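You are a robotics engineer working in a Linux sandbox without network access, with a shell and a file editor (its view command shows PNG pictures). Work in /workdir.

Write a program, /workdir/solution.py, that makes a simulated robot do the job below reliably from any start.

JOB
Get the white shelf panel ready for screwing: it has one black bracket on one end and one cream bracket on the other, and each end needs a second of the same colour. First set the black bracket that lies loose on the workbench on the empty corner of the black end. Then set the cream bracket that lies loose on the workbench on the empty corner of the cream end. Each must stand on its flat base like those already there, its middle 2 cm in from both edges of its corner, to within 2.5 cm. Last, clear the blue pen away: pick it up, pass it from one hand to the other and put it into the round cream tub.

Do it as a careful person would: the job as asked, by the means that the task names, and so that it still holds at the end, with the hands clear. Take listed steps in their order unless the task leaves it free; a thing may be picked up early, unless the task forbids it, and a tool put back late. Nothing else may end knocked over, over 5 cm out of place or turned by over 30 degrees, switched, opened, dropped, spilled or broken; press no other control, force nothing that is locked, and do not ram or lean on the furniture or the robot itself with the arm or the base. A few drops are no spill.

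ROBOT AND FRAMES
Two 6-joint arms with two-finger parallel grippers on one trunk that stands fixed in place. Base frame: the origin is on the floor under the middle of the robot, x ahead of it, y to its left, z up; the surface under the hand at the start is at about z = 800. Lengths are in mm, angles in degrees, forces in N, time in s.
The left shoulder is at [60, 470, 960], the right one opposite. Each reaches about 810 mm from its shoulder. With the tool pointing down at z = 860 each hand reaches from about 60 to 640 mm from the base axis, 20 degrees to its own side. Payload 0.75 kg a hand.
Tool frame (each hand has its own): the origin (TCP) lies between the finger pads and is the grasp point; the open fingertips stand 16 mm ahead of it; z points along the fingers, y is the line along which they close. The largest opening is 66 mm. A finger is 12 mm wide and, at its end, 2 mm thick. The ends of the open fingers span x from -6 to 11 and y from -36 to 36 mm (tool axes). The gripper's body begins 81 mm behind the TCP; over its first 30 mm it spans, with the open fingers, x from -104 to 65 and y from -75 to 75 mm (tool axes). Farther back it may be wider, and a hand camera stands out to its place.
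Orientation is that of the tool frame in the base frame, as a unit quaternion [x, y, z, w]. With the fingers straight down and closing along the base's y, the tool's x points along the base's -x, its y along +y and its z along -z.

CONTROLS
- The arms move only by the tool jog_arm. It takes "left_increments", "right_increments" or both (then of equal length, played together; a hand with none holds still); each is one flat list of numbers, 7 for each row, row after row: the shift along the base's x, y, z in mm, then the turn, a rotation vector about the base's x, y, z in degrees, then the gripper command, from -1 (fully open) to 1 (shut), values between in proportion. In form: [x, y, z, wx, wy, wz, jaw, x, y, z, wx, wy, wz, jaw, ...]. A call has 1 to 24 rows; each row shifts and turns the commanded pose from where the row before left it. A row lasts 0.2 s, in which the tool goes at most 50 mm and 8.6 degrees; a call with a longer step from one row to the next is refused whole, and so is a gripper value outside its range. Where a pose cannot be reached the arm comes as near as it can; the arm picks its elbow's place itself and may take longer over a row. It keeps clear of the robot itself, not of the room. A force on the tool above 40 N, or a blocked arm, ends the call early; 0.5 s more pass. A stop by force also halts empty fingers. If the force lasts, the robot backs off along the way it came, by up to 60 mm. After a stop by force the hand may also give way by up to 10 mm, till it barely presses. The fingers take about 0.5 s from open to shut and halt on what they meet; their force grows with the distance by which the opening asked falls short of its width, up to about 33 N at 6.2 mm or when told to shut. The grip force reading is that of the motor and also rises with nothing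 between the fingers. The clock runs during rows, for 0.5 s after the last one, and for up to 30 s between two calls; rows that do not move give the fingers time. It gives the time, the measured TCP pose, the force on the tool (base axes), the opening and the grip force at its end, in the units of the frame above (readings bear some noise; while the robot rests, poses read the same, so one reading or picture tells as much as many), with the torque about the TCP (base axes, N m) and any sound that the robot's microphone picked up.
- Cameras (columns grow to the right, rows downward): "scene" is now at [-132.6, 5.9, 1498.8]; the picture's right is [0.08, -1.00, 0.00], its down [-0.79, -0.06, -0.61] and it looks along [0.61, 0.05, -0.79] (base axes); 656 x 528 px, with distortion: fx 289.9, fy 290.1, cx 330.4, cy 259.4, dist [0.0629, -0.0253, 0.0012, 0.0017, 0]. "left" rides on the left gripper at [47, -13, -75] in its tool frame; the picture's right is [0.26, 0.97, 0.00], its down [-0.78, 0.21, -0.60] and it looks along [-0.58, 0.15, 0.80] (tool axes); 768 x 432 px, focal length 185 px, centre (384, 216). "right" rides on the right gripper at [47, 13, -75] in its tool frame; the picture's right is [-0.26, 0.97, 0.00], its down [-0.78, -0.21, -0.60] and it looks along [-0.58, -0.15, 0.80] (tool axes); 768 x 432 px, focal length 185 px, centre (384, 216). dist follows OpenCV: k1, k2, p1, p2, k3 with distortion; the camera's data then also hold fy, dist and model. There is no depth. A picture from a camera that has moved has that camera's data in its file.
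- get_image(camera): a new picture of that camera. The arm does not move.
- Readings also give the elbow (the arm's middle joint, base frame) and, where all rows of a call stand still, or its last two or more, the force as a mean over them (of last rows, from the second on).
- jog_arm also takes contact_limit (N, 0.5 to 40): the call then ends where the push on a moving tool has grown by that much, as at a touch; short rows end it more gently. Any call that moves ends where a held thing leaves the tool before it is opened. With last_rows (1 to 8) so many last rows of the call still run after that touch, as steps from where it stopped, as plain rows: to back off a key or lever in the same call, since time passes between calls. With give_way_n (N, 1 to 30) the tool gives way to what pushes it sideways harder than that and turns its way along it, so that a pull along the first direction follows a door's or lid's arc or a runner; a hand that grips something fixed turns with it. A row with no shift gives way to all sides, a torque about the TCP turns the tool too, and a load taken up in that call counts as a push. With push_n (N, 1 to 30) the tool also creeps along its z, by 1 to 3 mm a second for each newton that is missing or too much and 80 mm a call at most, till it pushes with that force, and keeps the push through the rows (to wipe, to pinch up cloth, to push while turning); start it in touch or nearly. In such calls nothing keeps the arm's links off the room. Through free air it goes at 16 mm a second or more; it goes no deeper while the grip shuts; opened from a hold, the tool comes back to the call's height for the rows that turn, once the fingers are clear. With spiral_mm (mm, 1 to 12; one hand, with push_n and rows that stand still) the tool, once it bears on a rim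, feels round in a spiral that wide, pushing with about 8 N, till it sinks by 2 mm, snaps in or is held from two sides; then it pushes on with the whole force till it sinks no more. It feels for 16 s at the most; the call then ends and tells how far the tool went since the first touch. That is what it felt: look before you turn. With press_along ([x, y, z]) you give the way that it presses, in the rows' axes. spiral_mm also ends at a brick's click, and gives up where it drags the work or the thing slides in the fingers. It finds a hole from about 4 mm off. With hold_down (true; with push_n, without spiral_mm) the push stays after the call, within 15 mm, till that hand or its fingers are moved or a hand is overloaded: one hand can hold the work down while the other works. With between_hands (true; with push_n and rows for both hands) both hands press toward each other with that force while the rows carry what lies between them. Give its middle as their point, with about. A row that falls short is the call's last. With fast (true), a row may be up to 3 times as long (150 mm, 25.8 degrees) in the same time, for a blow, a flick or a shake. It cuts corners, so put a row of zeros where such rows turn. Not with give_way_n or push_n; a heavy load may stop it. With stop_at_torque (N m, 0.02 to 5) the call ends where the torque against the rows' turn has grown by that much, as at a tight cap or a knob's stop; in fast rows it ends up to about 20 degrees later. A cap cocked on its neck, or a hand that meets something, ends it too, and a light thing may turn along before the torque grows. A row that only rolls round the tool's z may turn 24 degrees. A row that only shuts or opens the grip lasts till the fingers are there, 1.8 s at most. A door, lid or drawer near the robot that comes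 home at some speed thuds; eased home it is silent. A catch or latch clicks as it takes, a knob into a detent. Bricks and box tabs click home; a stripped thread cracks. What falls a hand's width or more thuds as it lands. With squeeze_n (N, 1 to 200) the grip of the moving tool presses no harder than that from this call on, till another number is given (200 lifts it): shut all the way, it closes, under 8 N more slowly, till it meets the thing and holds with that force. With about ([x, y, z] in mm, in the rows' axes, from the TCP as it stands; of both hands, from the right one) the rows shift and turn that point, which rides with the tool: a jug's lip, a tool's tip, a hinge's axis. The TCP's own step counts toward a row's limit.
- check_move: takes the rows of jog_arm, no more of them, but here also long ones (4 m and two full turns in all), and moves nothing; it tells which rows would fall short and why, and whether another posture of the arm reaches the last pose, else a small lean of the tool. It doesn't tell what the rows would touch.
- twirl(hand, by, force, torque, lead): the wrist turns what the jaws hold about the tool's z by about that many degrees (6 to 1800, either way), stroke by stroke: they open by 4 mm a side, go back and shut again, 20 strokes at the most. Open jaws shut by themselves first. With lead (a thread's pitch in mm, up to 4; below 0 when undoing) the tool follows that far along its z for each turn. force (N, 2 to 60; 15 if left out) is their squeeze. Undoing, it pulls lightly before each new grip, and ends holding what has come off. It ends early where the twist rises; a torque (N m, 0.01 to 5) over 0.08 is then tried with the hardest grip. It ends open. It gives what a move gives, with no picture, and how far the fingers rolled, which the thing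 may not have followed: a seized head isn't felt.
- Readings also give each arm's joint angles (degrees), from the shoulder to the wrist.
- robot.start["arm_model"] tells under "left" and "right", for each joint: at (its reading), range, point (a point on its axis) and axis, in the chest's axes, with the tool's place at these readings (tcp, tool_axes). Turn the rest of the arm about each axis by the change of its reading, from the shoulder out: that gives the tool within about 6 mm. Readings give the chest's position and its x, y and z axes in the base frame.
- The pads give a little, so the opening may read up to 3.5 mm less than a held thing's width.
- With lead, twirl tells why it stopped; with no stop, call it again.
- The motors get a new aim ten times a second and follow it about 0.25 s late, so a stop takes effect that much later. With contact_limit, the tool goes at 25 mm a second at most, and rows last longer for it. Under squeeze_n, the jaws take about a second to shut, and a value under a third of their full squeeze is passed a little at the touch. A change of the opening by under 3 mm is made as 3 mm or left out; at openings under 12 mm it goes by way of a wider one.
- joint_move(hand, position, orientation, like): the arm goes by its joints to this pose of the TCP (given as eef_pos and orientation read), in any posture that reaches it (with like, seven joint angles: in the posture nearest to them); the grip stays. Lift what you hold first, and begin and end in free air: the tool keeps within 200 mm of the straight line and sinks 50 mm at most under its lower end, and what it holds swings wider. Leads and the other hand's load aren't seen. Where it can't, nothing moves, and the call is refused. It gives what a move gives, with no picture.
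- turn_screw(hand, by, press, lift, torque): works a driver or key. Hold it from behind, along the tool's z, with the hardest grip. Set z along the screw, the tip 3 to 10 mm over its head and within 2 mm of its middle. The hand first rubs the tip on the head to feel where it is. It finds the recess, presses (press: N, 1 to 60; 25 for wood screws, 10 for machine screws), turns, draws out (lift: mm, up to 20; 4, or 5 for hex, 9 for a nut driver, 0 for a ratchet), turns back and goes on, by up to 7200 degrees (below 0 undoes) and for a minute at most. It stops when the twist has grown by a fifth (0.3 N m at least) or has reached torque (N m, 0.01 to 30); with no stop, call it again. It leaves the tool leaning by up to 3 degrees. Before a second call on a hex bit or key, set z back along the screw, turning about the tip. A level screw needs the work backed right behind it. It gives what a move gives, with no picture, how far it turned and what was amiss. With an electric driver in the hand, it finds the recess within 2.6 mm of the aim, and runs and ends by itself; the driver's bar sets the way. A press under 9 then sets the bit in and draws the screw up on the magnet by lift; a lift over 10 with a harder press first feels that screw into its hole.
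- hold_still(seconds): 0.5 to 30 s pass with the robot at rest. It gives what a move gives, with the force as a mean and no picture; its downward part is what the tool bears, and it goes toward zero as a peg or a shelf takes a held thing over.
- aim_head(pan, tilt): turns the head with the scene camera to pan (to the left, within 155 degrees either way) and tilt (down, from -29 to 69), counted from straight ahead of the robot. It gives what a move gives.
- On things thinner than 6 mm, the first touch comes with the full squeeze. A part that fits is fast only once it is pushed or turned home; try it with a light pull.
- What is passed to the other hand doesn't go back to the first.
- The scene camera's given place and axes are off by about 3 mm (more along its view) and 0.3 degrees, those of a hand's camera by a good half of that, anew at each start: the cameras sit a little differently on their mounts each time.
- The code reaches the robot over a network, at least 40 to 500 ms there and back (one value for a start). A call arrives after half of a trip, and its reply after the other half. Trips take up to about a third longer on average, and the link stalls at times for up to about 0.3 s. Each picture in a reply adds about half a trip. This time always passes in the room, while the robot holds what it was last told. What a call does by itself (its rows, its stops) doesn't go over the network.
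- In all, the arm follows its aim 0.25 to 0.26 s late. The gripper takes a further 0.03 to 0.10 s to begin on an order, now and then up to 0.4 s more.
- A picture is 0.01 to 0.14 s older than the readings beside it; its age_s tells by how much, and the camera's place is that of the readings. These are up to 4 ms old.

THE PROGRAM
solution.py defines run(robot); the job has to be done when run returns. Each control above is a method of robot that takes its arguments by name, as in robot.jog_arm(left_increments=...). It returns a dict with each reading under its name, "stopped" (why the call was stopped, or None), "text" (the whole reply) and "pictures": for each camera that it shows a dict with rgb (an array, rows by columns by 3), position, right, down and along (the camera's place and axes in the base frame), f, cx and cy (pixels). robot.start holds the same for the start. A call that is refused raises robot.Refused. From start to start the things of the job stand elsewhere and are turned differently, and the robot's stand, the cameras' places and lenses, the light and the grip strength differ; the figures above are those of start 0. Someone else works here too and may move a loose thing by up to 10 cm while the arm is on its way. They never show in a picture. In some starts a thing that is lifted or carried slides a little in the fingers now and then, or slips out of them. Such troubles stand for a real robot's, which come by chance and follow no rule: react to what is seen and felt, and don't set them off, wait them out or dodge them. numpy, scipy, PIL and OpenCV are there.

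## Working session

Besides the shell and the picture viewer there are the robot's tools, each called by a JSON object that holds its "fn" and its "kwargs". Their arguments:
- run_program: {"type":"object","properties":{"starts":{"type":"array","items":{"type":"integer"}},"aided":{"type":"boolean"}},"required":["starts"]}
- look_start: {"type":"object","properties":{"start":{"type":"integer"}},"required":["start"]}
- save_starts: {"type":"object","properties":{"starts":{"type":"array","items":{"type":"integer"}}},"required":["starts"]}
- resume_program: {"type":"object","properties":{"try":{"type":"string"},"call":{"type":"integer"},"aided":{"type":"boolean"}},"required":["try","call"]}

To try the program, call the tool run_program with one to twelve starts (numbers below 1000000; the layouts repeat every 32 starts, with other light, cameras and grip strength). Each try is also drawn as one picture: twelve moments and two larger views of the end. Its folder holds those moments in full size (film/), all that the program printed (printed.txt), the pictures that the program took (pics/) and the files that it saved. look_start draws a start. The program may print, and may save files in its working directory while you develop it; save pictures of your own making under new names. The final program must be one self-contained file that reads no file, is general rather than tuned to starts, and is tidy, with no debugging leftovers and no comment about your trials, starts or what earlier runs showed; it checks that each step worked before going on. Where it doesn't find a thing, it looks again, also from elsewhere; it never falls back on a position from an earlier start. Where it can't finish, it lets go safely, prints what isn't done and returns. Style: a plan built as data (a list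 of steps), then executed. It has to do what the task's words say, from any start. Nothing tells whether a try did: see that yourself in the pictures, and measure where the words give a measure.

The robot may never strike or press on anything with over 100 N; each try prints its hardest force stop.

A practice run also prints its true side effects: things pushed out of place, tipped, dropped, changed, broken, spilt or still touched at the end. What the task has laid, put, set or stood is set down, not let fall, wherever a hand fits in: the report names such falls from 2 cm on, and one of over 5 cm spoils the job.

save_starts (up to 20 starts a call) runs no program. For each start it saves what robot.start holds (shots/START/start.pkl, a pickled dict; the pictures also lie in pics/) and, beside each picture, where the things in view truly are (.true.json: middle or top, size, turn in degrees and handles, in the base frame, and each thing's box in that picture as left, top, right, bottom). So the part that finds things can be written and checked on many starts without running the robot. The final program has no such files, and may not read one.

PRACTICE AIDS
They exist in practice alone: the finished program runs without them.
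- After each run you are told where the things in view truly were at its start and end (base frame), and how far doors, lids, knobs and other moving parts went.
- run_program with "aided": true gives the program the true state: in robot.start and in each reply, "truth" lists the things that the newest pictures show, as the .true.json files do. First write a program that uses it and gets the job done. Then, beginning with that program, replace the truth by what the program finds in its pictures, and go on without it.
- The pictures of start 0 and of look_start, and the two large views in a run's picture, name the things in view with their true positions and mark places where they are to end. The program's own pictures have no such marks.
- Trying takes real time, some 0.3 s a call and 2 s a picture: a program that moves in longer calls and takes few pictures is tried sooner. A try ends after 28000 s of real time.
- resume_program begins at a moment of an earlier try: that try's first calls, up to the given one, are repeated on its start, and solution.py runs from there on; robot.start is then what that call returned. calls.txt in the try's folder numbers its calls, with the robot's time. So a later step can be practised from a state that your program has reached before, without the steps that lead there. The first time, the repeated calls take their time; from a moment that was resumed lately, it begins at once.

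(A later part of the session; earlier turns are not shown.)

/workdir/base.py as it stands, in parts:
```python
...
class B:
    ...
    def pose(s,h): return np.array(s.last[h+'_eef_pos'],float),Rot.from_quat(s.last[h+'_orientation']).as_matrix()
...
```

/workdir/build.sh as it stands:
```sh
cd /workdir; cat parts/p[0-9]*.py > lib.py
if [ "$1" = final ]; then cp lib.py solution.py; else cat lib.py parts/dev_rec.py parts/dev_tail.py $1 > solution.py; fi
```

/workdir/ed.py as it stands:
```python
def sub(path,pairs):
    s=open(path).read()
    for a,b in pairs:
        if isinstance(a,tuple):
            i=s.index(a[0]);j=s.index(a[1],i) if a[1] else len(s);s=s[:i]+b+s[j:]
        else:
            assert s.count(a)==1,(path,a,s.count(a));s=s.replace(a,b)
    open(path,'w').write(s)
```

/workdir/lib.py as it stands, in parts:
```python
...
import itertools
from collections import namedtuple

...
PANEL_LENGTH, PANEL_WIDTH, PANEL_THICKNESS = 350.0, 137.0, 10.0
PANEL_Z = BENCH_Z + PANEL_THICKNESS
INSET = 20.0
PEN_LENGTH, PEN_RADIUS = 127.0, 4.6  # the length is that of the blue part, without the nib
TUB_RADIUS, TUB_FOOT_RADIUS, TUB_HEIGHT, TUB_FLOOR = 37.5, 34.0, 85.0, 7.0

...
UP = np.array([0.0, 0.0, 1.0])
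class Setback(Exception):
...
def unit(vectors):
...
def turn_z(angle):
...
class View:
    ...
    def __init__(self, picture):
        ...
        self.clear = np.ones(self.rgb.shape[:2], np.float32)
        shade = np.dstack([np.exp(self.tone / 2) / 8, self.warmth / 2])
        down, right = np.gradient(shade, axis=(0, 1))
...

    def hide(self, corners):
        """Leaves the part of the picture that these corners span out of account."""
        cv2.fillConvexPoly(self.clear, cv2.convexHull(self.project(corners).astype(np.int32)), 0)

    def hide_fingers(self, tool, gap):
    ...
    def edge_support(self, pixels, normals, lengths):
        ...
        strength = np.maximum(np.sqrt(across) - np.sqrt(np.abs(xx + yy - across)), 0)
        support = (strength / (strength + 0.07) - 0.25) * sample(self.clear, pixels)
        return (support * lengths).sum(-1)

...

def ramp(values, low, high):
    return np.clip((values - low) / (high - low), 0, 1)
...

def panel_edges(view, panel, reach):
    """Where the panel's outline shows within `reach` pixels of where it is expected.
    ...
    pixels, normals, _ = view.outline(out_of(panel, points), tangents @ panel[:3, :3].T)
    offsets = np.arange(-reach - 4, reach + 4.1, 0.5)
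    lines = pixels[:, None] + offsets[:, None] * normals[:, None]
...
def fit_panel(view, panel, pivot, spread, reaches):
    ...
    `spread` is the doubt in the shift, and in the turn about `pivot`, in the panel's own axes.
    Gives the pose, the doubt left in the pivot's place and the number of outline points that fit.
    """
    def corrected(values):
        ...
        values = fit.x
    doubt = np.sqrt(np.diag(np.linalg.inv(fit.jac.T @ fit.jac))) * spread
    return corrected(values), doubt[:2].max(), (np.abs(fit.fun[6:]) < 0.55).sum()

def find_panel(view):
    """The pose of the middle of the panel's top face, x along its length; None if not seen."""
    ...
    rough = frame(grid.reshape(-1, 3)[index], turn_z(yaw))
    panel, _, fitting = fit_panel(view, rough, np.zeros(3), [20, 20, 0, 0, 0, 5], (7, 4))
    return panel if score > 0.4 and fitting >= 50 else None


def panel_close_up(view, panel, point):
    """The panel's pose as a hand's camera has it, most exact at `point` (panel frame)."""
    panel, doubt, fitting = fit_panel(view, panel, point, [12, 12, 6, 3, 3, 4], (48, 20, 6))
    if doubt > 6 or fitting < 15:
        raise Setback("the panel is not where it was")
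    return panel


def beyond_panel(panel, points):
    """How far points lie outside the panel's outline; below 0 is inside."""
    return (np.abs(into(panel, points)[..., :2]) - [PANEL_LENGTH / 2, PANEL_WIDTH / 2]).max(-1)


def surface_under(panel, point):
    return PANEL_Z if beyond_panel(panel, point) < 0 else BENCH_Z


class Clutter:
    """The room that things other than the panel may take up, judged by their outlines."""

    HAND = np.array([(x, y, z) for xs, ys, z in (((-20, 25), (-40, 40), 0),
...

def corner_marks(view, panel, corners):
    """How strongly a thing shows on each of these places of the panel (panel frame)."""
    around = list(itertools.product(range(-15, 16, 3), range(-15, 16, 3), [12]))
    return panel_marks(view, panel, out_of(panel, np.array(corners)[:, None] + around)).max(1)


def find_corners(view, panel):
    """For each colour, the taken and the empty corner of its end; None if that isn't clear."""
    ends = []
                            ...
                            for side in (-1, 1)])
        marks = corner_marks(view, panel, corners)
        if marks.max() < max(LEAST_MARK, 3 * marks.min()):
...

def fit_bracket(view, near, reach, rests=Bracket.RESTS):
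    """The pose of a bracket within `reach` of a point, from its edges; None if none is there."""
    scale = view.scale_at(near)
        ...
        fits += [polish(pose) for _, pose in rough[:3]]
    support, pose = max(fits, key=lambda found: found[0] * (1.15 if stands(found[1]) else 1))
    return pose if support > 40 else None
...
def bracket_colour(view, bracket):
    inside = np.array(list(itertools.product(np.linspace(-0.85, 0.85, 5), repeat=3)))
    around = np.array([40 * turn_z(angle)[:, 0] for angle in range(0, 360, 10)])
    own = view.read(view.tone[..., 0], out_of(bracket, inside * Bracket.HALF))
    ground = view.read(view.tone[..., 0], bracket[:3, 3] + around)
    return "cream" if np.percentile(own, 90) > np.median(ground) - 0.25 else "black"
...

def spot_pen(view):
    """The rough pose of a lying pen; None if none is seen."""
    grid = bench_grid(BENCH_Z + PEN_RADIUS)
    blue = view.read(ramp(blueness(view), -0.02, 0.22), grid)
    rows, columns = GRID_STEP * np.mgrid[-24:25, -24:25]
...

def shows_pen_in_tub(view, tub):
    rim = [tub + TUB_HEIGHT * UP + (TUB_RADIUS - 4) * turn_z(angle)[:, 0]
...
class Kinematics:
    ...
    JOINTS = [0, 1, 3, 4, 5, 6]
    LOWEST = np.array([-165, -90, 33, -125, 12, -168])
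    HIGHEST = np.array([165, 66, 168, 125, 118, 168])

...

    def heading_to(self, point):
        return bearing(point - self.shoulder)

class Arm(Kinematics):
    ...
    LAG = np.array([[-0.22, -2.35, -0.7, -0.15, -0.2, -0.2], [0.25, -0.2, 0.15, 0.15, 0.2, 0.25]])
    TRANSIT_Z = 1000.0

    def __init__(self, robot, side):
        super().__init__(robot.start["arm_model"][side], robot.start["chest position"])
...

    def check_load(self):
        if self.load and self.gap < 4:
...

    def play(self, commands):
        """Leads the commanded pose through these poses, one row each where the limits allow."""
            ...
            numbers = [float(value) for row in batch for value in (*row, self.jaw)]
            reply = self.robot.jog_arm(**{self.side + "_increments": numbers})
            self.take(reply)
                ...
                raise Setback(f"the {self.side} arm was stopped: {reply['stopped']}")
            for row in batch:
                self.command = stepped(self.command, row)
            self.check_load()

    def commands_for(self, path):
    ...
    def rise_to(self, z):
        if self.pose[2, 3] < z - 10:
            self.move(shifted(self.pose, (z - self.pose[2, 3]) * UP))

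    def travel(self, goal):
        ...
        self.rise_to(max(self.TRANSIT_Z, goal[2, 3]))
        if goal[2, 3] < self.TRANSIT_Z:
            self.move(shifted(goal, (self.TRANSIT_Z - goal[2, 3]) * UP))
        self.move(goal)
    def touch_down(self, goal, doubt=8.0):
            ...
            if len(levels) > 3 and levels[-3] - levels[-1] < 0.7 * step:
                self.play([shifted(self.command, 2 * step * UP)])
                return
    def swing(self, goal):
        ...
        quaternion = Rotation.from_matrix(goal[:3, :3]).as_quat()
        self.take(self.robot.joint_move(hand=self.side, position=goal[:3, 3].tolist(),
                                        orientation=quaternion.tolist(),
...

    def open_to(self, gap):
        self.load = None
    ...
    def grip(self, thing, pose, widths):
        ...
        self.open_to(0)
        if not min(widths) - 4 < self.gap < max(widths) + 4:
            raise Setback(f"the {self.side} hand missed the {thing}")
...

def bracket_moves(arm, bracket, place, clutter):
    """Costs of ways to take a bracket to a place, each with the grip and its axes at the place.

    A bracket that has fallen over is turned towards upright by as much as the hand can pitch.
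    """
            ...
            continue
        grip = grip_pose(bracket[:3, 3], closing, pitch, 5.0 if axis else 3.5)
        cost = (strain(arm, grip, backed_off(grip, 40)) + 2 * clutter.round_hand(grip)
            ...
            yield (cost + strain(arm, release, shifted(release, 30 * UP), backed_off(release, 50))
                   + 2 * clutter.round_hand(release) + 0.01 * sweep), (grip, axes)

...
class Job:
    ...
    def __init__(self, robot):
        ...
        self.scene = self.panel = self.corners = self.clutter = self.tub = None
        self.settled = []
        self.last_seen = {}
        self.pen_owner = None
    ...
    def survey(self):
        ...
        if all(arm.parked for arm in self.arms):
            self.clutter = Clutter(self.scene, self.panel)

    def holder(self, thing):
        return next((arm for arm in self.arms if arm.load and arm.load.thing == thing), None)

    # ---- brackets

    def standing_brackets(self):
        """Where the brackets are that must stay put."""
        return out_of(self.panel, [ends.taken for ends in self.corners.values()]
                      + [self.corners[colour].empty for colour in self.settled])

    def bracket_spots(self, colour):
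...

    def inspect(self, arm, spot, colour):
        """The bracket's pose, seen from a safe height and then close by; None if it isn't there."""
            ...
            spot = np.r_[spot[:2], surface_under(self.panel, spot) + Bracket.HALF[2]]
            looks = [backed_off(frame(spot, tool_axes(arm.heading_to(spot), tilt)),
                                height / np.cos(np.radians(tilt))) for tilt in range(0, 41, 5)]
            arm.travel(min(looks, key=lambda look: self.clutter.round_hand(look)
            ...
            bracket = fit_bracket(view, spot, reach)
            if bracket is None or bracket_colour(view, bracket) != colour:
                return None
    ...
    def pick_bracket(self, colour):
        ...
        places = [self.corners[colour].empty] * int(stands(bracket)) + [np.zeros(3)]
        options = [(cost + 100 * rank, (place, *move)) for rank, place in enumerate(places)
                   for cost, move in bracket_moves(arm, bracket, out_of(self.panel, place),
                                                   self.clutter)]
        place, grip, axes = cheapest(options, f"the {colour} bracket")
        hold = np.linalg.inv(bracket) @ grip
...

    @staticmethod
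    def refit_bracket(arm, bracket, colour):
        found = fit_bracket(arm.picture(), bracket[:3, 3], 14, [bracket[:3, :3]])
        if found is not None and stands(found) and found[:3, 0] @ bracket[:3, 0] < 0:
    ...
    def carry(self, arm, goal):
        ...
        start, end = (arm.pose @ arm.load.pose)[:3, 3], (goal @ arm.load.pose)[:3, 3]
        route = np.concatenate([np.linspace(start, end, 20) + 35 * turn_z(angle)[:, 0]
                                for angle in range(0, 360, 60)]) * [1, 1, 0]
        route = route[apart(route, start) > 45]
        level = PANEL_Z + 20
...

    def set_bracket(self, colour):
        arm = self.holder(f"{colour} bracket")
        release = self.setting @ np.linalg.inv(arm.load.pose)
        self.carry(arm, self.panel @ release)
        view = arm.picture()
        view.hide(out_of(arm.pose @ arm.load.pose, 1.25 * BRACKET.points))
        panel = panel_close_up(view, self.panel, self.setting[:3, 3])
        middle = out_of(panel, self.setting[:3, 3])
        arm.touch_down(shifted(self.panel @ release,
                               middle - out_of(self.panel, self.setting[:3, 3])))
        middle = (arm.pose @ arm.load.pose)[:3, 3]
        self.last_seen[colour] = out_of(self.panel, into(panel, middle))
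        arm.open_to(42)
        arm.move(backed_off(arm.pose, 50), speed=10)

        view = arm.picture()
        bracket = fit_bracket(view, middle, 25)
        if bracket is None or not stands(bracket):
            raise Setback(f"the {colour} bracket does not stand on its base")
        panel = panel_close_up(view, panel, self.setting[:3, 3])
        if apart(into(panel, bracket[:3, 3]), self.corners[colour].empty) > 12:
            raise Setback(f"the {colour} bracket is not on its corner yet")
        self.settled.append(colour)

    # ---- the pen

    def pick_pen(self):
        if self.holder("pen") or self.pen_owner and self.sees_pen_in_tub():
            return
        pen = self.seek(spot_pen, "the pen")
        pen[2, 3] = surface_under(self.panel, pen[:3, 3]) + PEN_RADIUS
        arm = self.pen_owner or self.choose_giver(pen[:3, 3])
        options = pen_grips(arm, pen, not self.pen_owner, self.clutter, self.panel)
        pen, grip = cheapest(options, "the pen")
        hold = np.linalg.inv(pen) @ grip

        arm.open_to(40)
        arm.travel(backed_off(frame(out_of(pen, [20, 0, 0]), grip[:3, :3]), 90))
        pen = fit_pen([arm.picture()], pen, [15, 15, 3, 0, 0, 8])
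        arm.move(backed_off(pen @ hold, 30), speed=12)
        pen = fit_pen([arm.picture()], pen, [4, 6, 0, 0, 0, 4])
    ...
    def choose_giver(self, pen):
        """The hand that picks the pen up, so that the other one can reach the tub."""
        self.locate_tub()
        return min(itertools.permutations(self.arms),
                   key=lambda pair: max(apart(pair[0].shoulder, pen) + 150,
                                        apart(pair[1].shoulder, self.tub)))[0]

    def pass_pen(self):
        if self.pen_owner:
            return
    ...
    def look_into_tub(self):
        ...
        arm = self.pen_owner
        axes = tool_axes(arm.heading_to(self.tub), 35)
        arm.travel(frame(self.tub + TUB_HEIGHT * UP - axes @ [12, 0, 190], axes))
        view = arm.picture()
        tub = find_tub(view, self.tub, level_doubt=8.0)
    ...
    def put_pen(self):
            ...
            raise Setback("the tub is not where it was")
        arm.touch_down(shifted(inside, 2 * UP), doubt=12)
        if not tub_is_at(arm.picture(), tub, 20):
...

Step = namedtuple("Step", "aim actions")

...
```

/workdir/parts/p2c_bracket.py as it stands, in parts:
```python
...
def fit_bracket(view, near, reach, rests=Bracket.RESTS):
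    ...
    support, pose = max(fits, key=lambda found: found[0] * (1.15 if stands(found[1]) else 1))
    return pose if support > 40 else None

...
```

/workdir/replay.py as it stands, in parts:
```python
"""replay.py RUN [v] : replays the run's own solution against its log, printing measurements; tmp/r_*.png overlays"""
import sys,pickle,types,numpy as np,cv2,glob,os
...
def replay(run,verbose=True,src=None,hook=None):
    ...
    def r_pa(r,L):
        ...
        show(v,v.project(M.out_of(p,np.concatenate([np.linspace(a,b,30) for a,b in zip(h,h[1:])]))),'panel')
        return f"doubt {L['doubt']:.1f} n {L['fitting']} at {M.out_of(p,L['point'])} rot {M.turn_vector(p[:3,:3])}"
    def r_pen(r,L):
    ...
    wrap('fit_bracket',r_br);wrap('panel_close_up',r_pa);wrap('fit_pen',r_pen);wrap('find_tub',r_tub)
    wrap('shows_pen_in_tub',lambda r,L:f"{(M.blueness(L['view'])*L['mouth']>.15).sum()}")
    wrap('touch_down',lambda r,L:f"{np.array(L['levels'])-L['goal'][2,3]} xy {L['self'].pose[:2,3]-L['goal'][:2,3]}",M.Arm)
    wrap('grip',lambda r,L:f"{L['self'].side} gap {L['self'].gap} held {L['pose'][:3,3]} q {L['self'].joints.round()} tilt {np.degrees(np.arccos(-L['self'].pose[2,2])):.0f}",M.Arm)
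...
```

View /workdir/tmp/a.png

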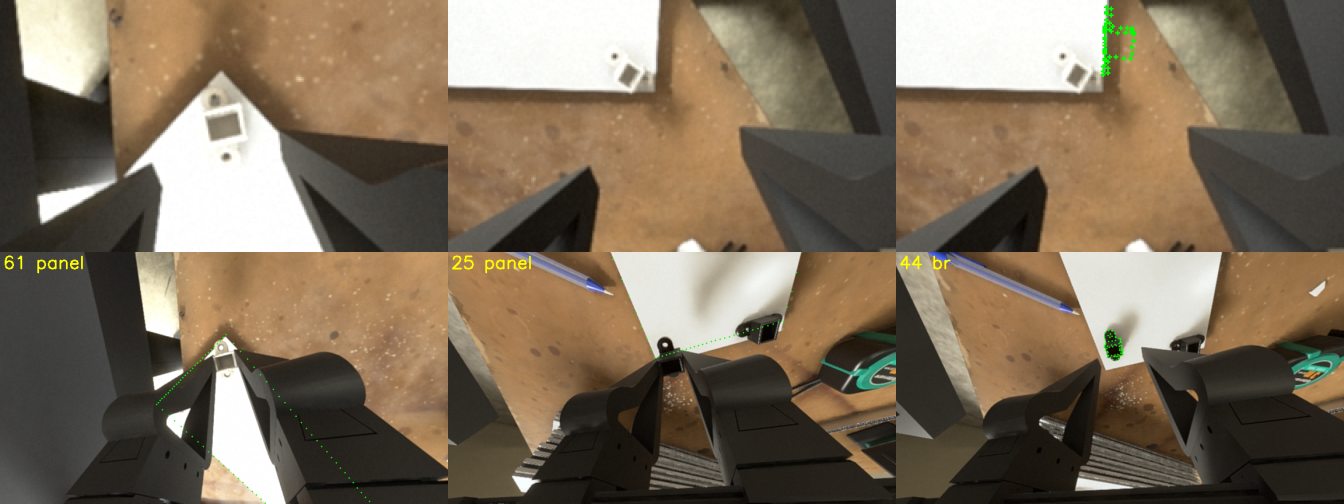

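```bash
cd /workdir && python - <<'E'
from ed import sub
sub('parts/p3_arm.py',[
("[-165, -90, 33, -125, 12, -168]","[-165, -90, 42, -125, 12, -168]"),("125, 118, 168]","125, 112, 168]"),
("    def heading_to(self, point):\n",'''    def lifted(self, pose, z):
        """The pose raised to a level, and drawn in so that the arm stays well bent."""
        inward = unit((self.shoulder - pose[:3, 3]) * [1, 1, 0])
        poses = [shifted(pose, (z - pose[2, 3]) * UP + way * inward) for way in range(0, 200, 10)]
        return max(poses, key=lambda pose: min(self.joints_for(pose)[2], self.LOWEST[2] + 20))

    def heading_to(self, point):
'''),
(("            reply = self.robot.jog_arm","            for row in batch:"),'''            self.take_move(self.robot.jog_arm(**{self.side + "_increments": numbers}))
'''),
("            self.check_load()\n",""),
(("    def check_load","    def play"),'''    def take_move(self, reply):
        """Takes the readings after a move and makes sure that it went as commanded."""
        self.take(reply)
        if reply["stopped"] or "out of reach" in reply["text"]:
            self.command = self.pose
            raise Setback(f"the {self.side} arm {reply['stopped'] or 'fell short'}")
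        if self.load and self.gap < self.EMPTY_GAP:
            self.command = self.pose
            raise Setback(f"the {self.load.thing} slipped out of the {self.side} hand")

'''),
("    TRANSIT_Z = 1000.0\n","    TRANSIT_Z = 1000.0\n    EMPTY_GAP = 4.0\n"),
("            self.move(shifted(self.pose, (z - self.pose[2, 3]) * UP))","            self.move(self.lifted(self.pose, z))"),
("        if goal[2, 3] < self.TRANSIT_Z:\n            self.move(shifted(goal, (self.TRANSIT_Z - goal[2, 3]) * UP))","        if goal[2, 3] < self.TRANSIT_Z - 20:\n            self.move(self.lifted(goal, self.TRANSIT_Z))"),
("if self.pose[2, 3] < z - 10:","if self.pose[2, 3] < z - 20:"),
("2 * step * UP)])","4 * step * UP)])"),
(("        self.take(self.robot.joint_move","    def open_to"),'''        self.take_move(self.robot.joint_move(hand=self.side, position=goal[:3, 3].tolist(),
                                             orientation=quaternion.tolist(),
                                             like=np.insert(joints, 2, 0.0).tolist()))
        self.command = goal

    def withdraw(self):
        """Leaves the work and, unless it carries a bracket, the scene camera's view of it."""
        self.take(self.robot.hold_still(seconds=0.5))
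        if self.load and self.gap < self.EMPTY_GAP or not self.load and self.gap < 25:
            self.open_to(32)
        if self.parked:
            return
        if self.load and self.load.thing != "pen":
            self.rise_to(PANEL_Z + 60)
            self.swing(self.pose)
            return
        if self.pose[2, 3] < self.TRANSIT_Z + 20:
            self.move(shifted(self.pose, 90 * UP) if self.load else backed_off(self.pose, 50))
        self.rise_to(self.TRANSIT_Z + 50)
        self.swing(frame([380 if self.load else 290, self.shoulder[1], 1120], tool_axes(0, 12)))
        self.parked = True

'''),
("if not min(widths) - 4 < self.gap","if not min(widths) - 3.5 < self.gap"),
])
sub('parts/p1_base.py',[("127.0, 4.6","127.0, 4.3"),("85.0, 7.0","85.0, 12.0")])
sub('parts/p2a_view.py',[
("    def hide(self, corners):\n        \"\"\"Leaves the part of the picture that these corners span out of account.\"\"\"\n        cv2.fillConvexPoly(self.clear, cv2.convexHull(self.project(corners).astype(np.int32)), 0)\n",
'''    def zone(self, corners):
        """Per pixel: 1 in the part of the picture that these corners span."""
        outline = cv2.convexHull(self.project(corners).astype(np.int32))
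        return cv2.fillConvexPoly(np.zeros_like(self.clear), outline, 1)

    def hide(self, corners):
        self.clear *= 1 - self.zone(corners)
'''),
("        shade = np.dstack","        self.glare = ramp(self.rgb.min(2), 235, 250)\n        shade = np.dstack"),
("        support = (strength / (strength + 0.07) - 0.25) * sample(self.clear, pixels)\n",
 "        expected = 0.25 - 0.2 * sample(self.glare, pixels)\n        support = (strength / (strength + 0.07) - expected) * sample(self.clear, pixels)\n"),
("def ramp(",'''def circle(middle, radius):
    return middle + np.array([radius * turn_z(angle)[:, 0] for angle in range(0, 360, 15)])


def ramp('''),
])
sub('parts/p2b_panel.py',[
(("def panel_edges","    offsets = np.arange"),'''def panel_outline(view, panel):
    """Points and tangents (panel frame) of the line where the panel meets its background."""
    half = np.array([PANEL_LENGTH, PANEL_WIDTH, 0]) / 2
    eye = into(panel, view.eye)
    points, tangents = [], []
    for outward in np.array([[1, 0, 0], [0, 1, 0], [-1, 0, 0], [0, -1, 0]]):
        along = np.cross(UP, outward)
        middle = outward * half
        middle[2] = -PANEL_THICKNESS * ((eye - middle) @ outward > 0)
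        for offset in np.arange(4 - abs(along @ half), abs(along @ half) - 3, 4):
            points.append(middle + offset * along)
            tangents.append(along)
    return np.array(points), np.array(tangents)


def panel_edges(view, panel, reach):
    """Where the panel's outline shows within `reach` pixels of where it is expected.

    Gives points of the outline (panel frame), the pixels found and the outward normals.
    """
    points, tangents = panel_outline(view, panel)
    pixels, normals, _ = view.outline(out_of(panel, points), tangents @ panel[:3, :3].T)
'''),
("    Gives the pose, the doubt left in the pivot's place and the number of outline points that fit.\n","    Gives the pose and the number of outline points that fit on the sides or, if fewer, the ends.\n"),
(("    doubt = np.sqrt(np.diag","def find_panel"),'''    on_ends = np.abs(edges[0][np.abs(fit.fun[6:]) < 0.55, 0]) == PANEL_LENGTH / 2
    return corrected(values), min(on_ends.sum(), (~on_ends).sum())


'''),
("panel, _, fitting = fit_panel(view, rough","panel, fitting = fit_panel(view, rough"),("fitting >= 50","fitting >= 10"),
(("def panel_close_up","def beyond_panel"),'''def panel_close_up(view, panel, point):
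    """The panel's pose as a hand's camera has it, most exact at `point`; None if not there."""
    panel, fitting = fit_panel(view, panel, into(panel, point), [12, 12, 6, 3, 3, 4], (48, 20, 6))
    return panel if fitting >= 6 else None


def hide_panel_edges(view, panel):
    """Keeps the panel's strong edges from passing for those of something else."""
    corners = np.array([[1, 1, 0], [1, -1, 0], [-1, -1, 0], [-1, 1, 0]]) / 2
    corners = corners * [PANEL_LENGTH, PANEL_WIDTH, 0]
    band = np.zeros_like(view.clear)
    for side in zip(corners, np.roll(corners, 1, 0)):
        top = out_of(panel, np.linspace(*side, 30))
        top = top[into(view.pose, top)[:, 2] > 20]
        if len(top):
            band += view.zone(np.concatenate([top, top - PANEL_THICKNESS * panel[:3, 2]]))
    view.clear *= cv2.dilate(band, np.ones((7, 7))) == 0


'''),
])
sub('parts/p2c_bracket.py',[
(("def corner_marks","def find_corners"),'''def corner_marks(view, panel, corners):
    """How strongly a thing shows at each of these corners, and just where (panel frame)."""
    around = np.array(list(itertools.product(range(-24, 25, 2), range(-24, 25, 2), [12])))
    marks = panel_marks(view, panel, out_of(panel, np.array(corners)[:, None] + around))
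    return marks.max(1), corners + around[marks.argmax(1)]


'''),
("        marks = corner_marks(","        marks, _ = corner_marks("),
("    around = np.array([40 * turn_z(angle)[:, 0] for angle in range(0, 360, 10)])\n",""),
("bracket[:3, 3] + around)","circle(bracket[:3, 3], 40))"),
("rests=Bracket.RESTS):\n    \"\"\"The pose of a bracket within `reach` of a point, from its edges; None if none is there.\"\"\"",
 "rests=Bracket.RESTS, favour=1.15):\n    \"\"\"The pose of a bracket within `reach` of a point, from its edges; None if none is there.\n\n    `favour` is the weight that standing upright has against the other ways to lie.\n    \"\"\""),
("(1.15 if stands","(favour if stands"),
])
sub('parts/p2d_pen.py',[
("def spot_pen(view):\n    \"\"\"The rough pose of a lying pen;","def spot_pen(view, tub):\n    \"\"\"The rough pose of a pen that lies outside the tub;"),
("ramp(blueness(view), -0.02, 0.22), grid)","ramp(blueness(view), -0.02, 0.22) * (1 - over_tub(view, tub)), grid)"),
(("def shows_pen_in_tub",None),'''def wood_instead_of_tub(view, tub):
    """The share of bench top in the part of the picture that the tub should fill."""
    zone = view.clear * view.zone(np.concatenate([circle(tub + height * UP, TUB_FOOT_RADIUS)
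                                                  for height in (0, TUB_HEIGHT)]))
    return (woodiness(view) * zone).sum() / max(zone.sum(), 1)


def over_tub(view, tub):
    """The part of the picture where a pen that stands in the tub shows."""
    return view.zone(np.concatenate([circle(tub + TUB_HEIGHT * UP, TUB_RADIUS),
                                     circle(tub + PEN_LENGTH * UP, 1.7 * TUB_RADIUS)]))


def shows_pen_in_tub(view, tub):
    return (blueness(view) * over_tub(view, tub) > 0.2).sum() > 25

'''),
])
sub('parts/p4_grips.py',[
("def bracket_moves(arm, bracket, place, clutter):","def bracket_moves(arm, bracket, place, inward, clutter):"),
("    A bracket that has fallen over","    The hand's camera sees the panel's edges best from the `inward` side of the place.\n    A bracket that has fallen over"),
("                   + 2 * clutter.round_hand(release) + 0.01 * sweep), (grip, axes)","                   + 2 * clutter.round_hand(release) - 3 * release[:3, 0] @ inward\n                   + 0.01 * sweep), (grip, axes)"),
("pitch, 5.0 if axis else 3.5)","pitch, 3.0 + abs(pitch) / 20)"),
])
sub('parts/p5_job.py',[
("        self.settled = []\n","        self.setting = None\n        self.done = set()\n        self.marks = {}\n"),
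("            self.clutter = Clutter(self.scene, self.panel)\n",'''            self.clutter = Clutter(self.scene, self.panel)
        if not any(arm.load for arm in self.arms):
            self.check_nothing_undone()

    def look_at(self, arm, spot, height):
        """A hand's view of a spot from so high above it."""
        looks = [backed_off(frame(spot, tool_axes(arm.heading_to(spot), tilt)),
                            height / np.cos(np.radians(tilt))) for tilt in range(0, 46, 5)]
        arm.travel(min(looks, key=lambda look: self.clutter.round_hand(look)
                       - min(arm.ease(look), 18)))
        return arm.picture()
'''),
("for colour in self.settled])","for colour in self.corners\n                         if colour in self.done])"),
(("            looks = [backed_off(frame(spot, tool_axes(arm.heading_to(spot), tilt)),\n                                height","            if bracket is None or bracket_colour"),'''            view = self.look_at(arm, spot, height)
            bracket, _ = self.bracket_in(view, spot, reach)
'''),
("    def inspect(self",'''    def bracket_in(self, view, near, reach, **options):
        """The poses of a bracket and of the panel, if that is near; None for what isn't seen."""
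        panel = None
        if beyond_panel(self.panel, near) < reach + 25:
            panel = panel_close_up(view, self.panel, near)
        if panel is not None:
            hide_panel_edges(view, panel)
        return fit_bracket(view, near, reach, **options), panel

    def inspect(self'''),
(("        options = [(cost + 100","        place, grip, axes"),'''        inward = self.panel[:3, :3] @ unit(-np.sign(self.corners[colour].empty))
        options = [(cost + 100 * rank, (place, *move)) for rank, place in enumerate(places)
                   for cost, move in bracket_moves(arm, bracket, out_of(self.panel, place),
                                                   inward, self.clutter)]
'''),
("    @staticmethod\n    def refit_bracket(arm, bracket, colour):\n        found = fit_bracket(arm.picture(), bracket[:3, 3], 14, [bracket[:3, :3]])",
 "    def refit_bracket(self, arm, bracket, colour):\n        found, _ = self.bracket_in(arm.picture(), bracket[:3, 3], 14, rests=[bracket[:3, :3]])"),
(("        route = np.concatenate([np.linspace","        route = route[apart"),"        route = np.concatenate([circle(point * [1, 1, 0], 35)[::4]\n                                for point in np.linspace(start, end, 20)])\n"),
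(("    def set_bracket","    # ---- the pen"),'''    def set_bracket(self, colour):
        arm = self.setter = self.holder(f"{colour} bracket")
        place = self.setting[:3, 3]
        release = self.panel @ self.setting @ np.linalg.inv(arm.load.pose)
        # From a little aside, the fingers do not hide the corner.
        self.carry(arm, release @ frame([-32, 0, 0]))
        panel = self.panel
        if place[:2].any():
            view = arm.picture()
            view.hide(out_of(arm.pose @ arm.load.pose, 1.25 * BRACKET.points))
            panel = panel_close_up(view, self.panel, out_of(self.panel, place))
            if panel is None:
                raise Setback("the panel is not where it was")
        release = shifted(release, out_of(panel, place) - out_of(self.panel, place))
        arm.move(shifted(release, 22 * UP), speed=12)
        arm.touch_down(release, doubt=12)
        self.last_seen[colour] = (arm.pose @ arm.load.pose)[:3, 3]
        arm.open_to(arm.gap + 14)
        arm.move(backed_off(arm.pose, 40), speed=8)

    def check_bracket(self, colour):
        """Looks at the bracket that was just set down, close by and then in the overview."""
        arm, corner = self.setter, self.corners[colour].empty
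        arm.open_to(50)
        arm.move(arm.pose @ frame([-15, 0, -15]))
        bracket, panel = self.bracket_in(arm.picture(), self.last_seen[colour], 20, favour=1.4)
        measured = bracket is not None and panel is not None
        if bracket is not None and not stands(bracket):
            raise Setback(f"the {colour} bracket does not stand on its base")
        if measured and apart(into(panel, bracket[:3, 3]), corner) > 11:
            raise Setback(f"the {colour} bracket is not on its corner yet")
        arm.withdraw()
        (strength,), (mark,) = corner_marks(self.overview(), self.panel, [corner])
        if strength > LEAST_MARK:
            self.marks[colour] = mark
        elif not measured:
            raise Setback(f"the {colour} bracket does not show on its corner")
        self.last_seen[colour] = out_of(self.panel, corner)

    def check_nothing_undone(self):
        for colour in self.done & set(self.marks):
            (strength,), (mark,) = corner_marks(self.scene, self.panel,
                                                [self.corners[colour].empty])
            if strength < LEAST_MARK / 2 or apart(mark, self.marks[colour]) > 12:
                self.done.remove(colour)
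                raise Setback(f"the {colour} bracket has moved off its corner")

'''),
(("        pen = self.seek(spot_pen","        options = pen_grips"),'''        self.locate_tub()
        pen = self.seek(lambda view: spot_pen(view, self.tub), "the pen")
        pen[2, 3] = surface_under(self.panel, pen[:3, 3]) + PEN_RADIUS
        arm = self.pen_owner or self.choose_giver(pen[:3, 3])
        arm.open_to(60)
        pen = fit_pen([self.look_at(arm, pen[:3, 3], 180)], pen, [15, 15, 0, 0, 0, 8])
'''),
("can reach the tub.\"\"\"\n        self.locate_tub()\n","can reach the tub.\"\"\"\n"),
("        axes = tool_axes(arm.heading_to(self.tub), 35)\n        arm.travel(frame(self.tub + TUB_HEIGHT * UP - axes @ [12, 0, 190], axes))\n",
'''        looks = [frame(self.tub + TUB_HEIGHT * UP, tool_axes(arm.heading_to(self.tub), tilt))
                 @ frame([-12, 0, -155 / np.cos(np.radians(tilt))]) for tilt in range(30, 56, 5)]
        arm.travel(max(looks, key=lambda look: min(arm.ease(look), 18)))
'''),
(("        arm.touch_down(shifted(inside","        arm.open_to(40)\n        arm.move(shifted(arm.pose, 70"),'''        arm.touch_down(inside, doubt=14)
        if wood_instead_of_tub(arm.picture(), tub) > 0.5:
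            raise Setback("the tub is not round the pen")
'''),
("self.setting = None","self.setting = self.setter = None"),
(("Step = namedtuple",None),'''Step = namedtuple("Step", "name aim actions")

PLAN = [
    Step("black", "set the black bracket on the empty corner of the black end",
         [(Job.survey,), (Job.pick_bracket, "black"), (Job.set_bracket, "black"),
          (Job.check_bracket, "black")]),
    Step("cream", "set the cream bracket on the empty corner of the cream end",
         [(Job.survey,), (Job.pick_bracket, "cream"), (Job.set_bracket, "cream"),
          (Job.check_bracket, "cream")]),
    Step("pen", "pass the pen from one hand to the other and put it into the tub",
         [(Job.survey,), (Job.pick_pen,), (Job.pass_pen,), (Job.put_pen,), (Job.check_pen,)]),
    Step("review", "see that both brackets still stand on their corners", [(Job.survey,)]),
]
TRIES = 7


def attempt(job, actions):
    """Works through some actions; tells whether they all worked."""
    try:
        for action, *arguments in actions:
            action(job, *arguments)
        return True
    except (Setback, job.robot.Refused) as setback:
        print(f"Setback: {setback}")
        job.turn_head()
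        return False


def run(robot):
    job = Job(robot)
    job.turn_head()
    failures = Counter()
    remaining = PLAN
    while remaining and max(failures.values(), default=0) < TRIES:
        step = remaining[0]
        if attempt(job, step.actions):
            job.done.add(step.name)
        else:
            failures[step.name] += 1
        remaining = [step for step in PLAN if step.name not in job.done]
    for arm in sorted(job.arms, key=lambda arm: bool(arm.load)):
        any(attempt(job, [(Job.let_go, arm)]) for _ in range(3))
    for step in remaining:
        print(f"Not done: {step.aim}")
'''),
])
sub('parts/p1_base.py',[("import namedtuple","import Counter, namedtuple")])
sub('replay.py',[("return f\"doubt {L['doubt']:.1f} n {L['fitting']} at {M.out_of(p,L['point'])} rot","return f\"n {L['fitting']} rot"),
("L['mouth']>.15","M.over_tub(L['view'],L['tub'])>.2"),
("    wrap('touch_down'","    wrap('wood_instead_of_tub',lambda r,L:f'{r:.2f}');wrap('corner_marks',lambda r,L:f'{r[0].round(2).tolist()} {(r[1]-L[\"corners\"])[:,:2].tolist()}' if len(r[0])==1 else None);wrap('cheapest',lambda r,L:f\"{L['what']} {L['cost']:.1f}\")\n    wrap('touch_down'")])
E
sh build.sh; cat > t_white.py <<'E'
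from lib import *; from spy import spy
import pickle,glob
np.set_printoptions(precision=1,suppress=True,linewidth=200)
def views(run):
    log=pickle.load(open(run+'/log.pkl','rb'));rd=log[0][2];known={}
    for i,(n,k,r) in enumerate(log):
        if isinstance(r,str): continue
        for t in r.get('truth',[]): known[t['name']]=t
        if n!='get_image': rd=r;continue
        c=k['camera'];v=View(r['pictures'][c]);tool=None
        if c!='scene':
            tool=frame(rd[c+'_eef_pos'],Rotation.from_quat(rd[c+'_orientation']).as_matrix());v.gap=rd[c+'_finger_gap'];v.hide_fingers(tool,v.gap)
        yield i,c,v,tool,r.get('truth',[]),known
if __name__=='__main__':
  F=[]
  for run in sorted(glob.glob('runs/00[78]*')):
    for i,c,v,tool,T,K in views(run):
        if tool is None: continue
        if 'screw tub' in K and 5<v.gap<12 and apart(tool[:3,3],np.array(K['screw tub']['centre']))<70 and tool[2,3]<950: print('[wood %.2f]'%wood_instead_of_tub(v,np.array(K['screw tub']['centre'])-[0,0,43]),end=' ')
        if v.gap<30: continue
        for t in T:
            p=np.array(t.get('centre',[0,0,0]),float)
            if t['name']=='shelf bracket' and p[2]>815 and p[0]<400 and np.linalg.norm(into(tool,p)[:2])<45:
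                P=frame(np.array(K['shelf panel']['centre'])+[0,0,5],turn_z(-45));P=panel_close_up(v,P,p)
                if P is not None: hide_panel_edges(v,P)
                _,L=spy(fit_bracket,v,p,35);f=L['fits']
                print(run[5:],i,P is not None,'up %.0f tipped %.0f'%(max(s for s,q in f[:3]),max(s for s,q in f[3:])),L['pose'][:3,3]-p,bracket_colour(v,L['pose']))
E
python t_white.py
```

```text
007_start1 74 True up 71 tipped 46 [-0.3  5.7 -8.9] cream
008_start0 70 True up 52 tipped 37 [ -2.3   5.6 -12.5] cream
[wood 0.27] 008_start2 71 True up 64 tipped 35 [ 4.3 -2.6 -4.9] cream
[wood 0.52] 008_start3 74 True up 53 tipped 33 [ 0.1 -7.4 -4.4] cream
008_start3 84 True up 46 tipped 30 [ 17.2 -17.6  -8.5] cream
008_start3 87 True up 37 tipped 26 [ 10.3 -12.1  -3.1] cream
008_start3 91 True up 59 tipped 44 [23.7 -5.2 -2.4] cream
008_start3 102 True up 51 tipped 37 [ 12.7 -18.4  -7.6] cream
008_start3 105 True up 35 tipped 25 [ 10.8 -12.   -4. ] cream
008_start3 109 True up 90 tipped 71 [14.6 -7.3  0.3] cream
008_start3 120 True up 47 tipped 36 [ 16.6 -17.7  -8.8] cream
008_start3 123 True up 38 tipped 23 [  9.  -13.2   0.8] cream
008_start3 127 True up 58 tipped 43 [21.9 -5.2 -0.4] cream
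008_start4 74 True up 65 tipped 46 [  0.2  -2.6 -19. ] cream
[wood 0.58] [wood 0.61] [wood 0.61] [wood 0.61] 008_start5 80 True up 77 tipped 51 [ 1.3 -2.8  1.5] cream
[wood 0.93] 008_start6 89 True up 64 tipped 44 [-2.1  2.1 -3.4] cream
[wood 0.45] 
```

```bash
cd /workdir && python - <<'E'
from ed import sub
sub('parts/p2d_pen.py',[(("def wood_instead_of_tub","def over_tub"),"")])
sub('replay.py',[("wrap('wood_instead_of_tub',lambda r,L:f'{r:.2f}');","")])
sub('parts/p2c_bracket.py',[("favour=1.15):","favour=1.15, least=45):"),("support > 40","support > least"),
("against the other ways to lie.\n","against the other ways to lie;\n    `least` is the support that the edges must find.\n")])
sub('parts/p5_job.py',[
(("        if wood_instead_of_tub","        arm.open_to(40)\n        arm.move(shifted(arm.pose, 70"),'''        shown = find_tub(self.overview())
        if shown is not None and 25 < apart(shown, self.tub) < 130:
            raise Setback("the tub was moved")
'''),
(("        if panel is not None:\n            hide_panel_edges","    def inspect"),'''        if panel is not None:
            hide_panel_edges(view, panel)
        if panel is None or beyond_panel(self.panel, near) > 0:
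            return fit_bracket(view, near, reach, **options), panel
        # On the white face few edges may show, and the panel gives the level better than they do.
        bracket = fit_bracket(view, near, reach, least=28, **options)
        if bracket is not None:
            foot = out_of(panel, into(panel, bracket[:3, 3]) * [1, 1, 0])
            level = BRACKET.resting(foot, bracket[:3, :3])[2, 3]
            bracket[:3, 3] = view.on_level(view.project(bracket[:3, 3]), level)[0]
        return bracket, panel

''')])
E
sh build.sh; python -c "import solution"
```

```text
(no output)
```

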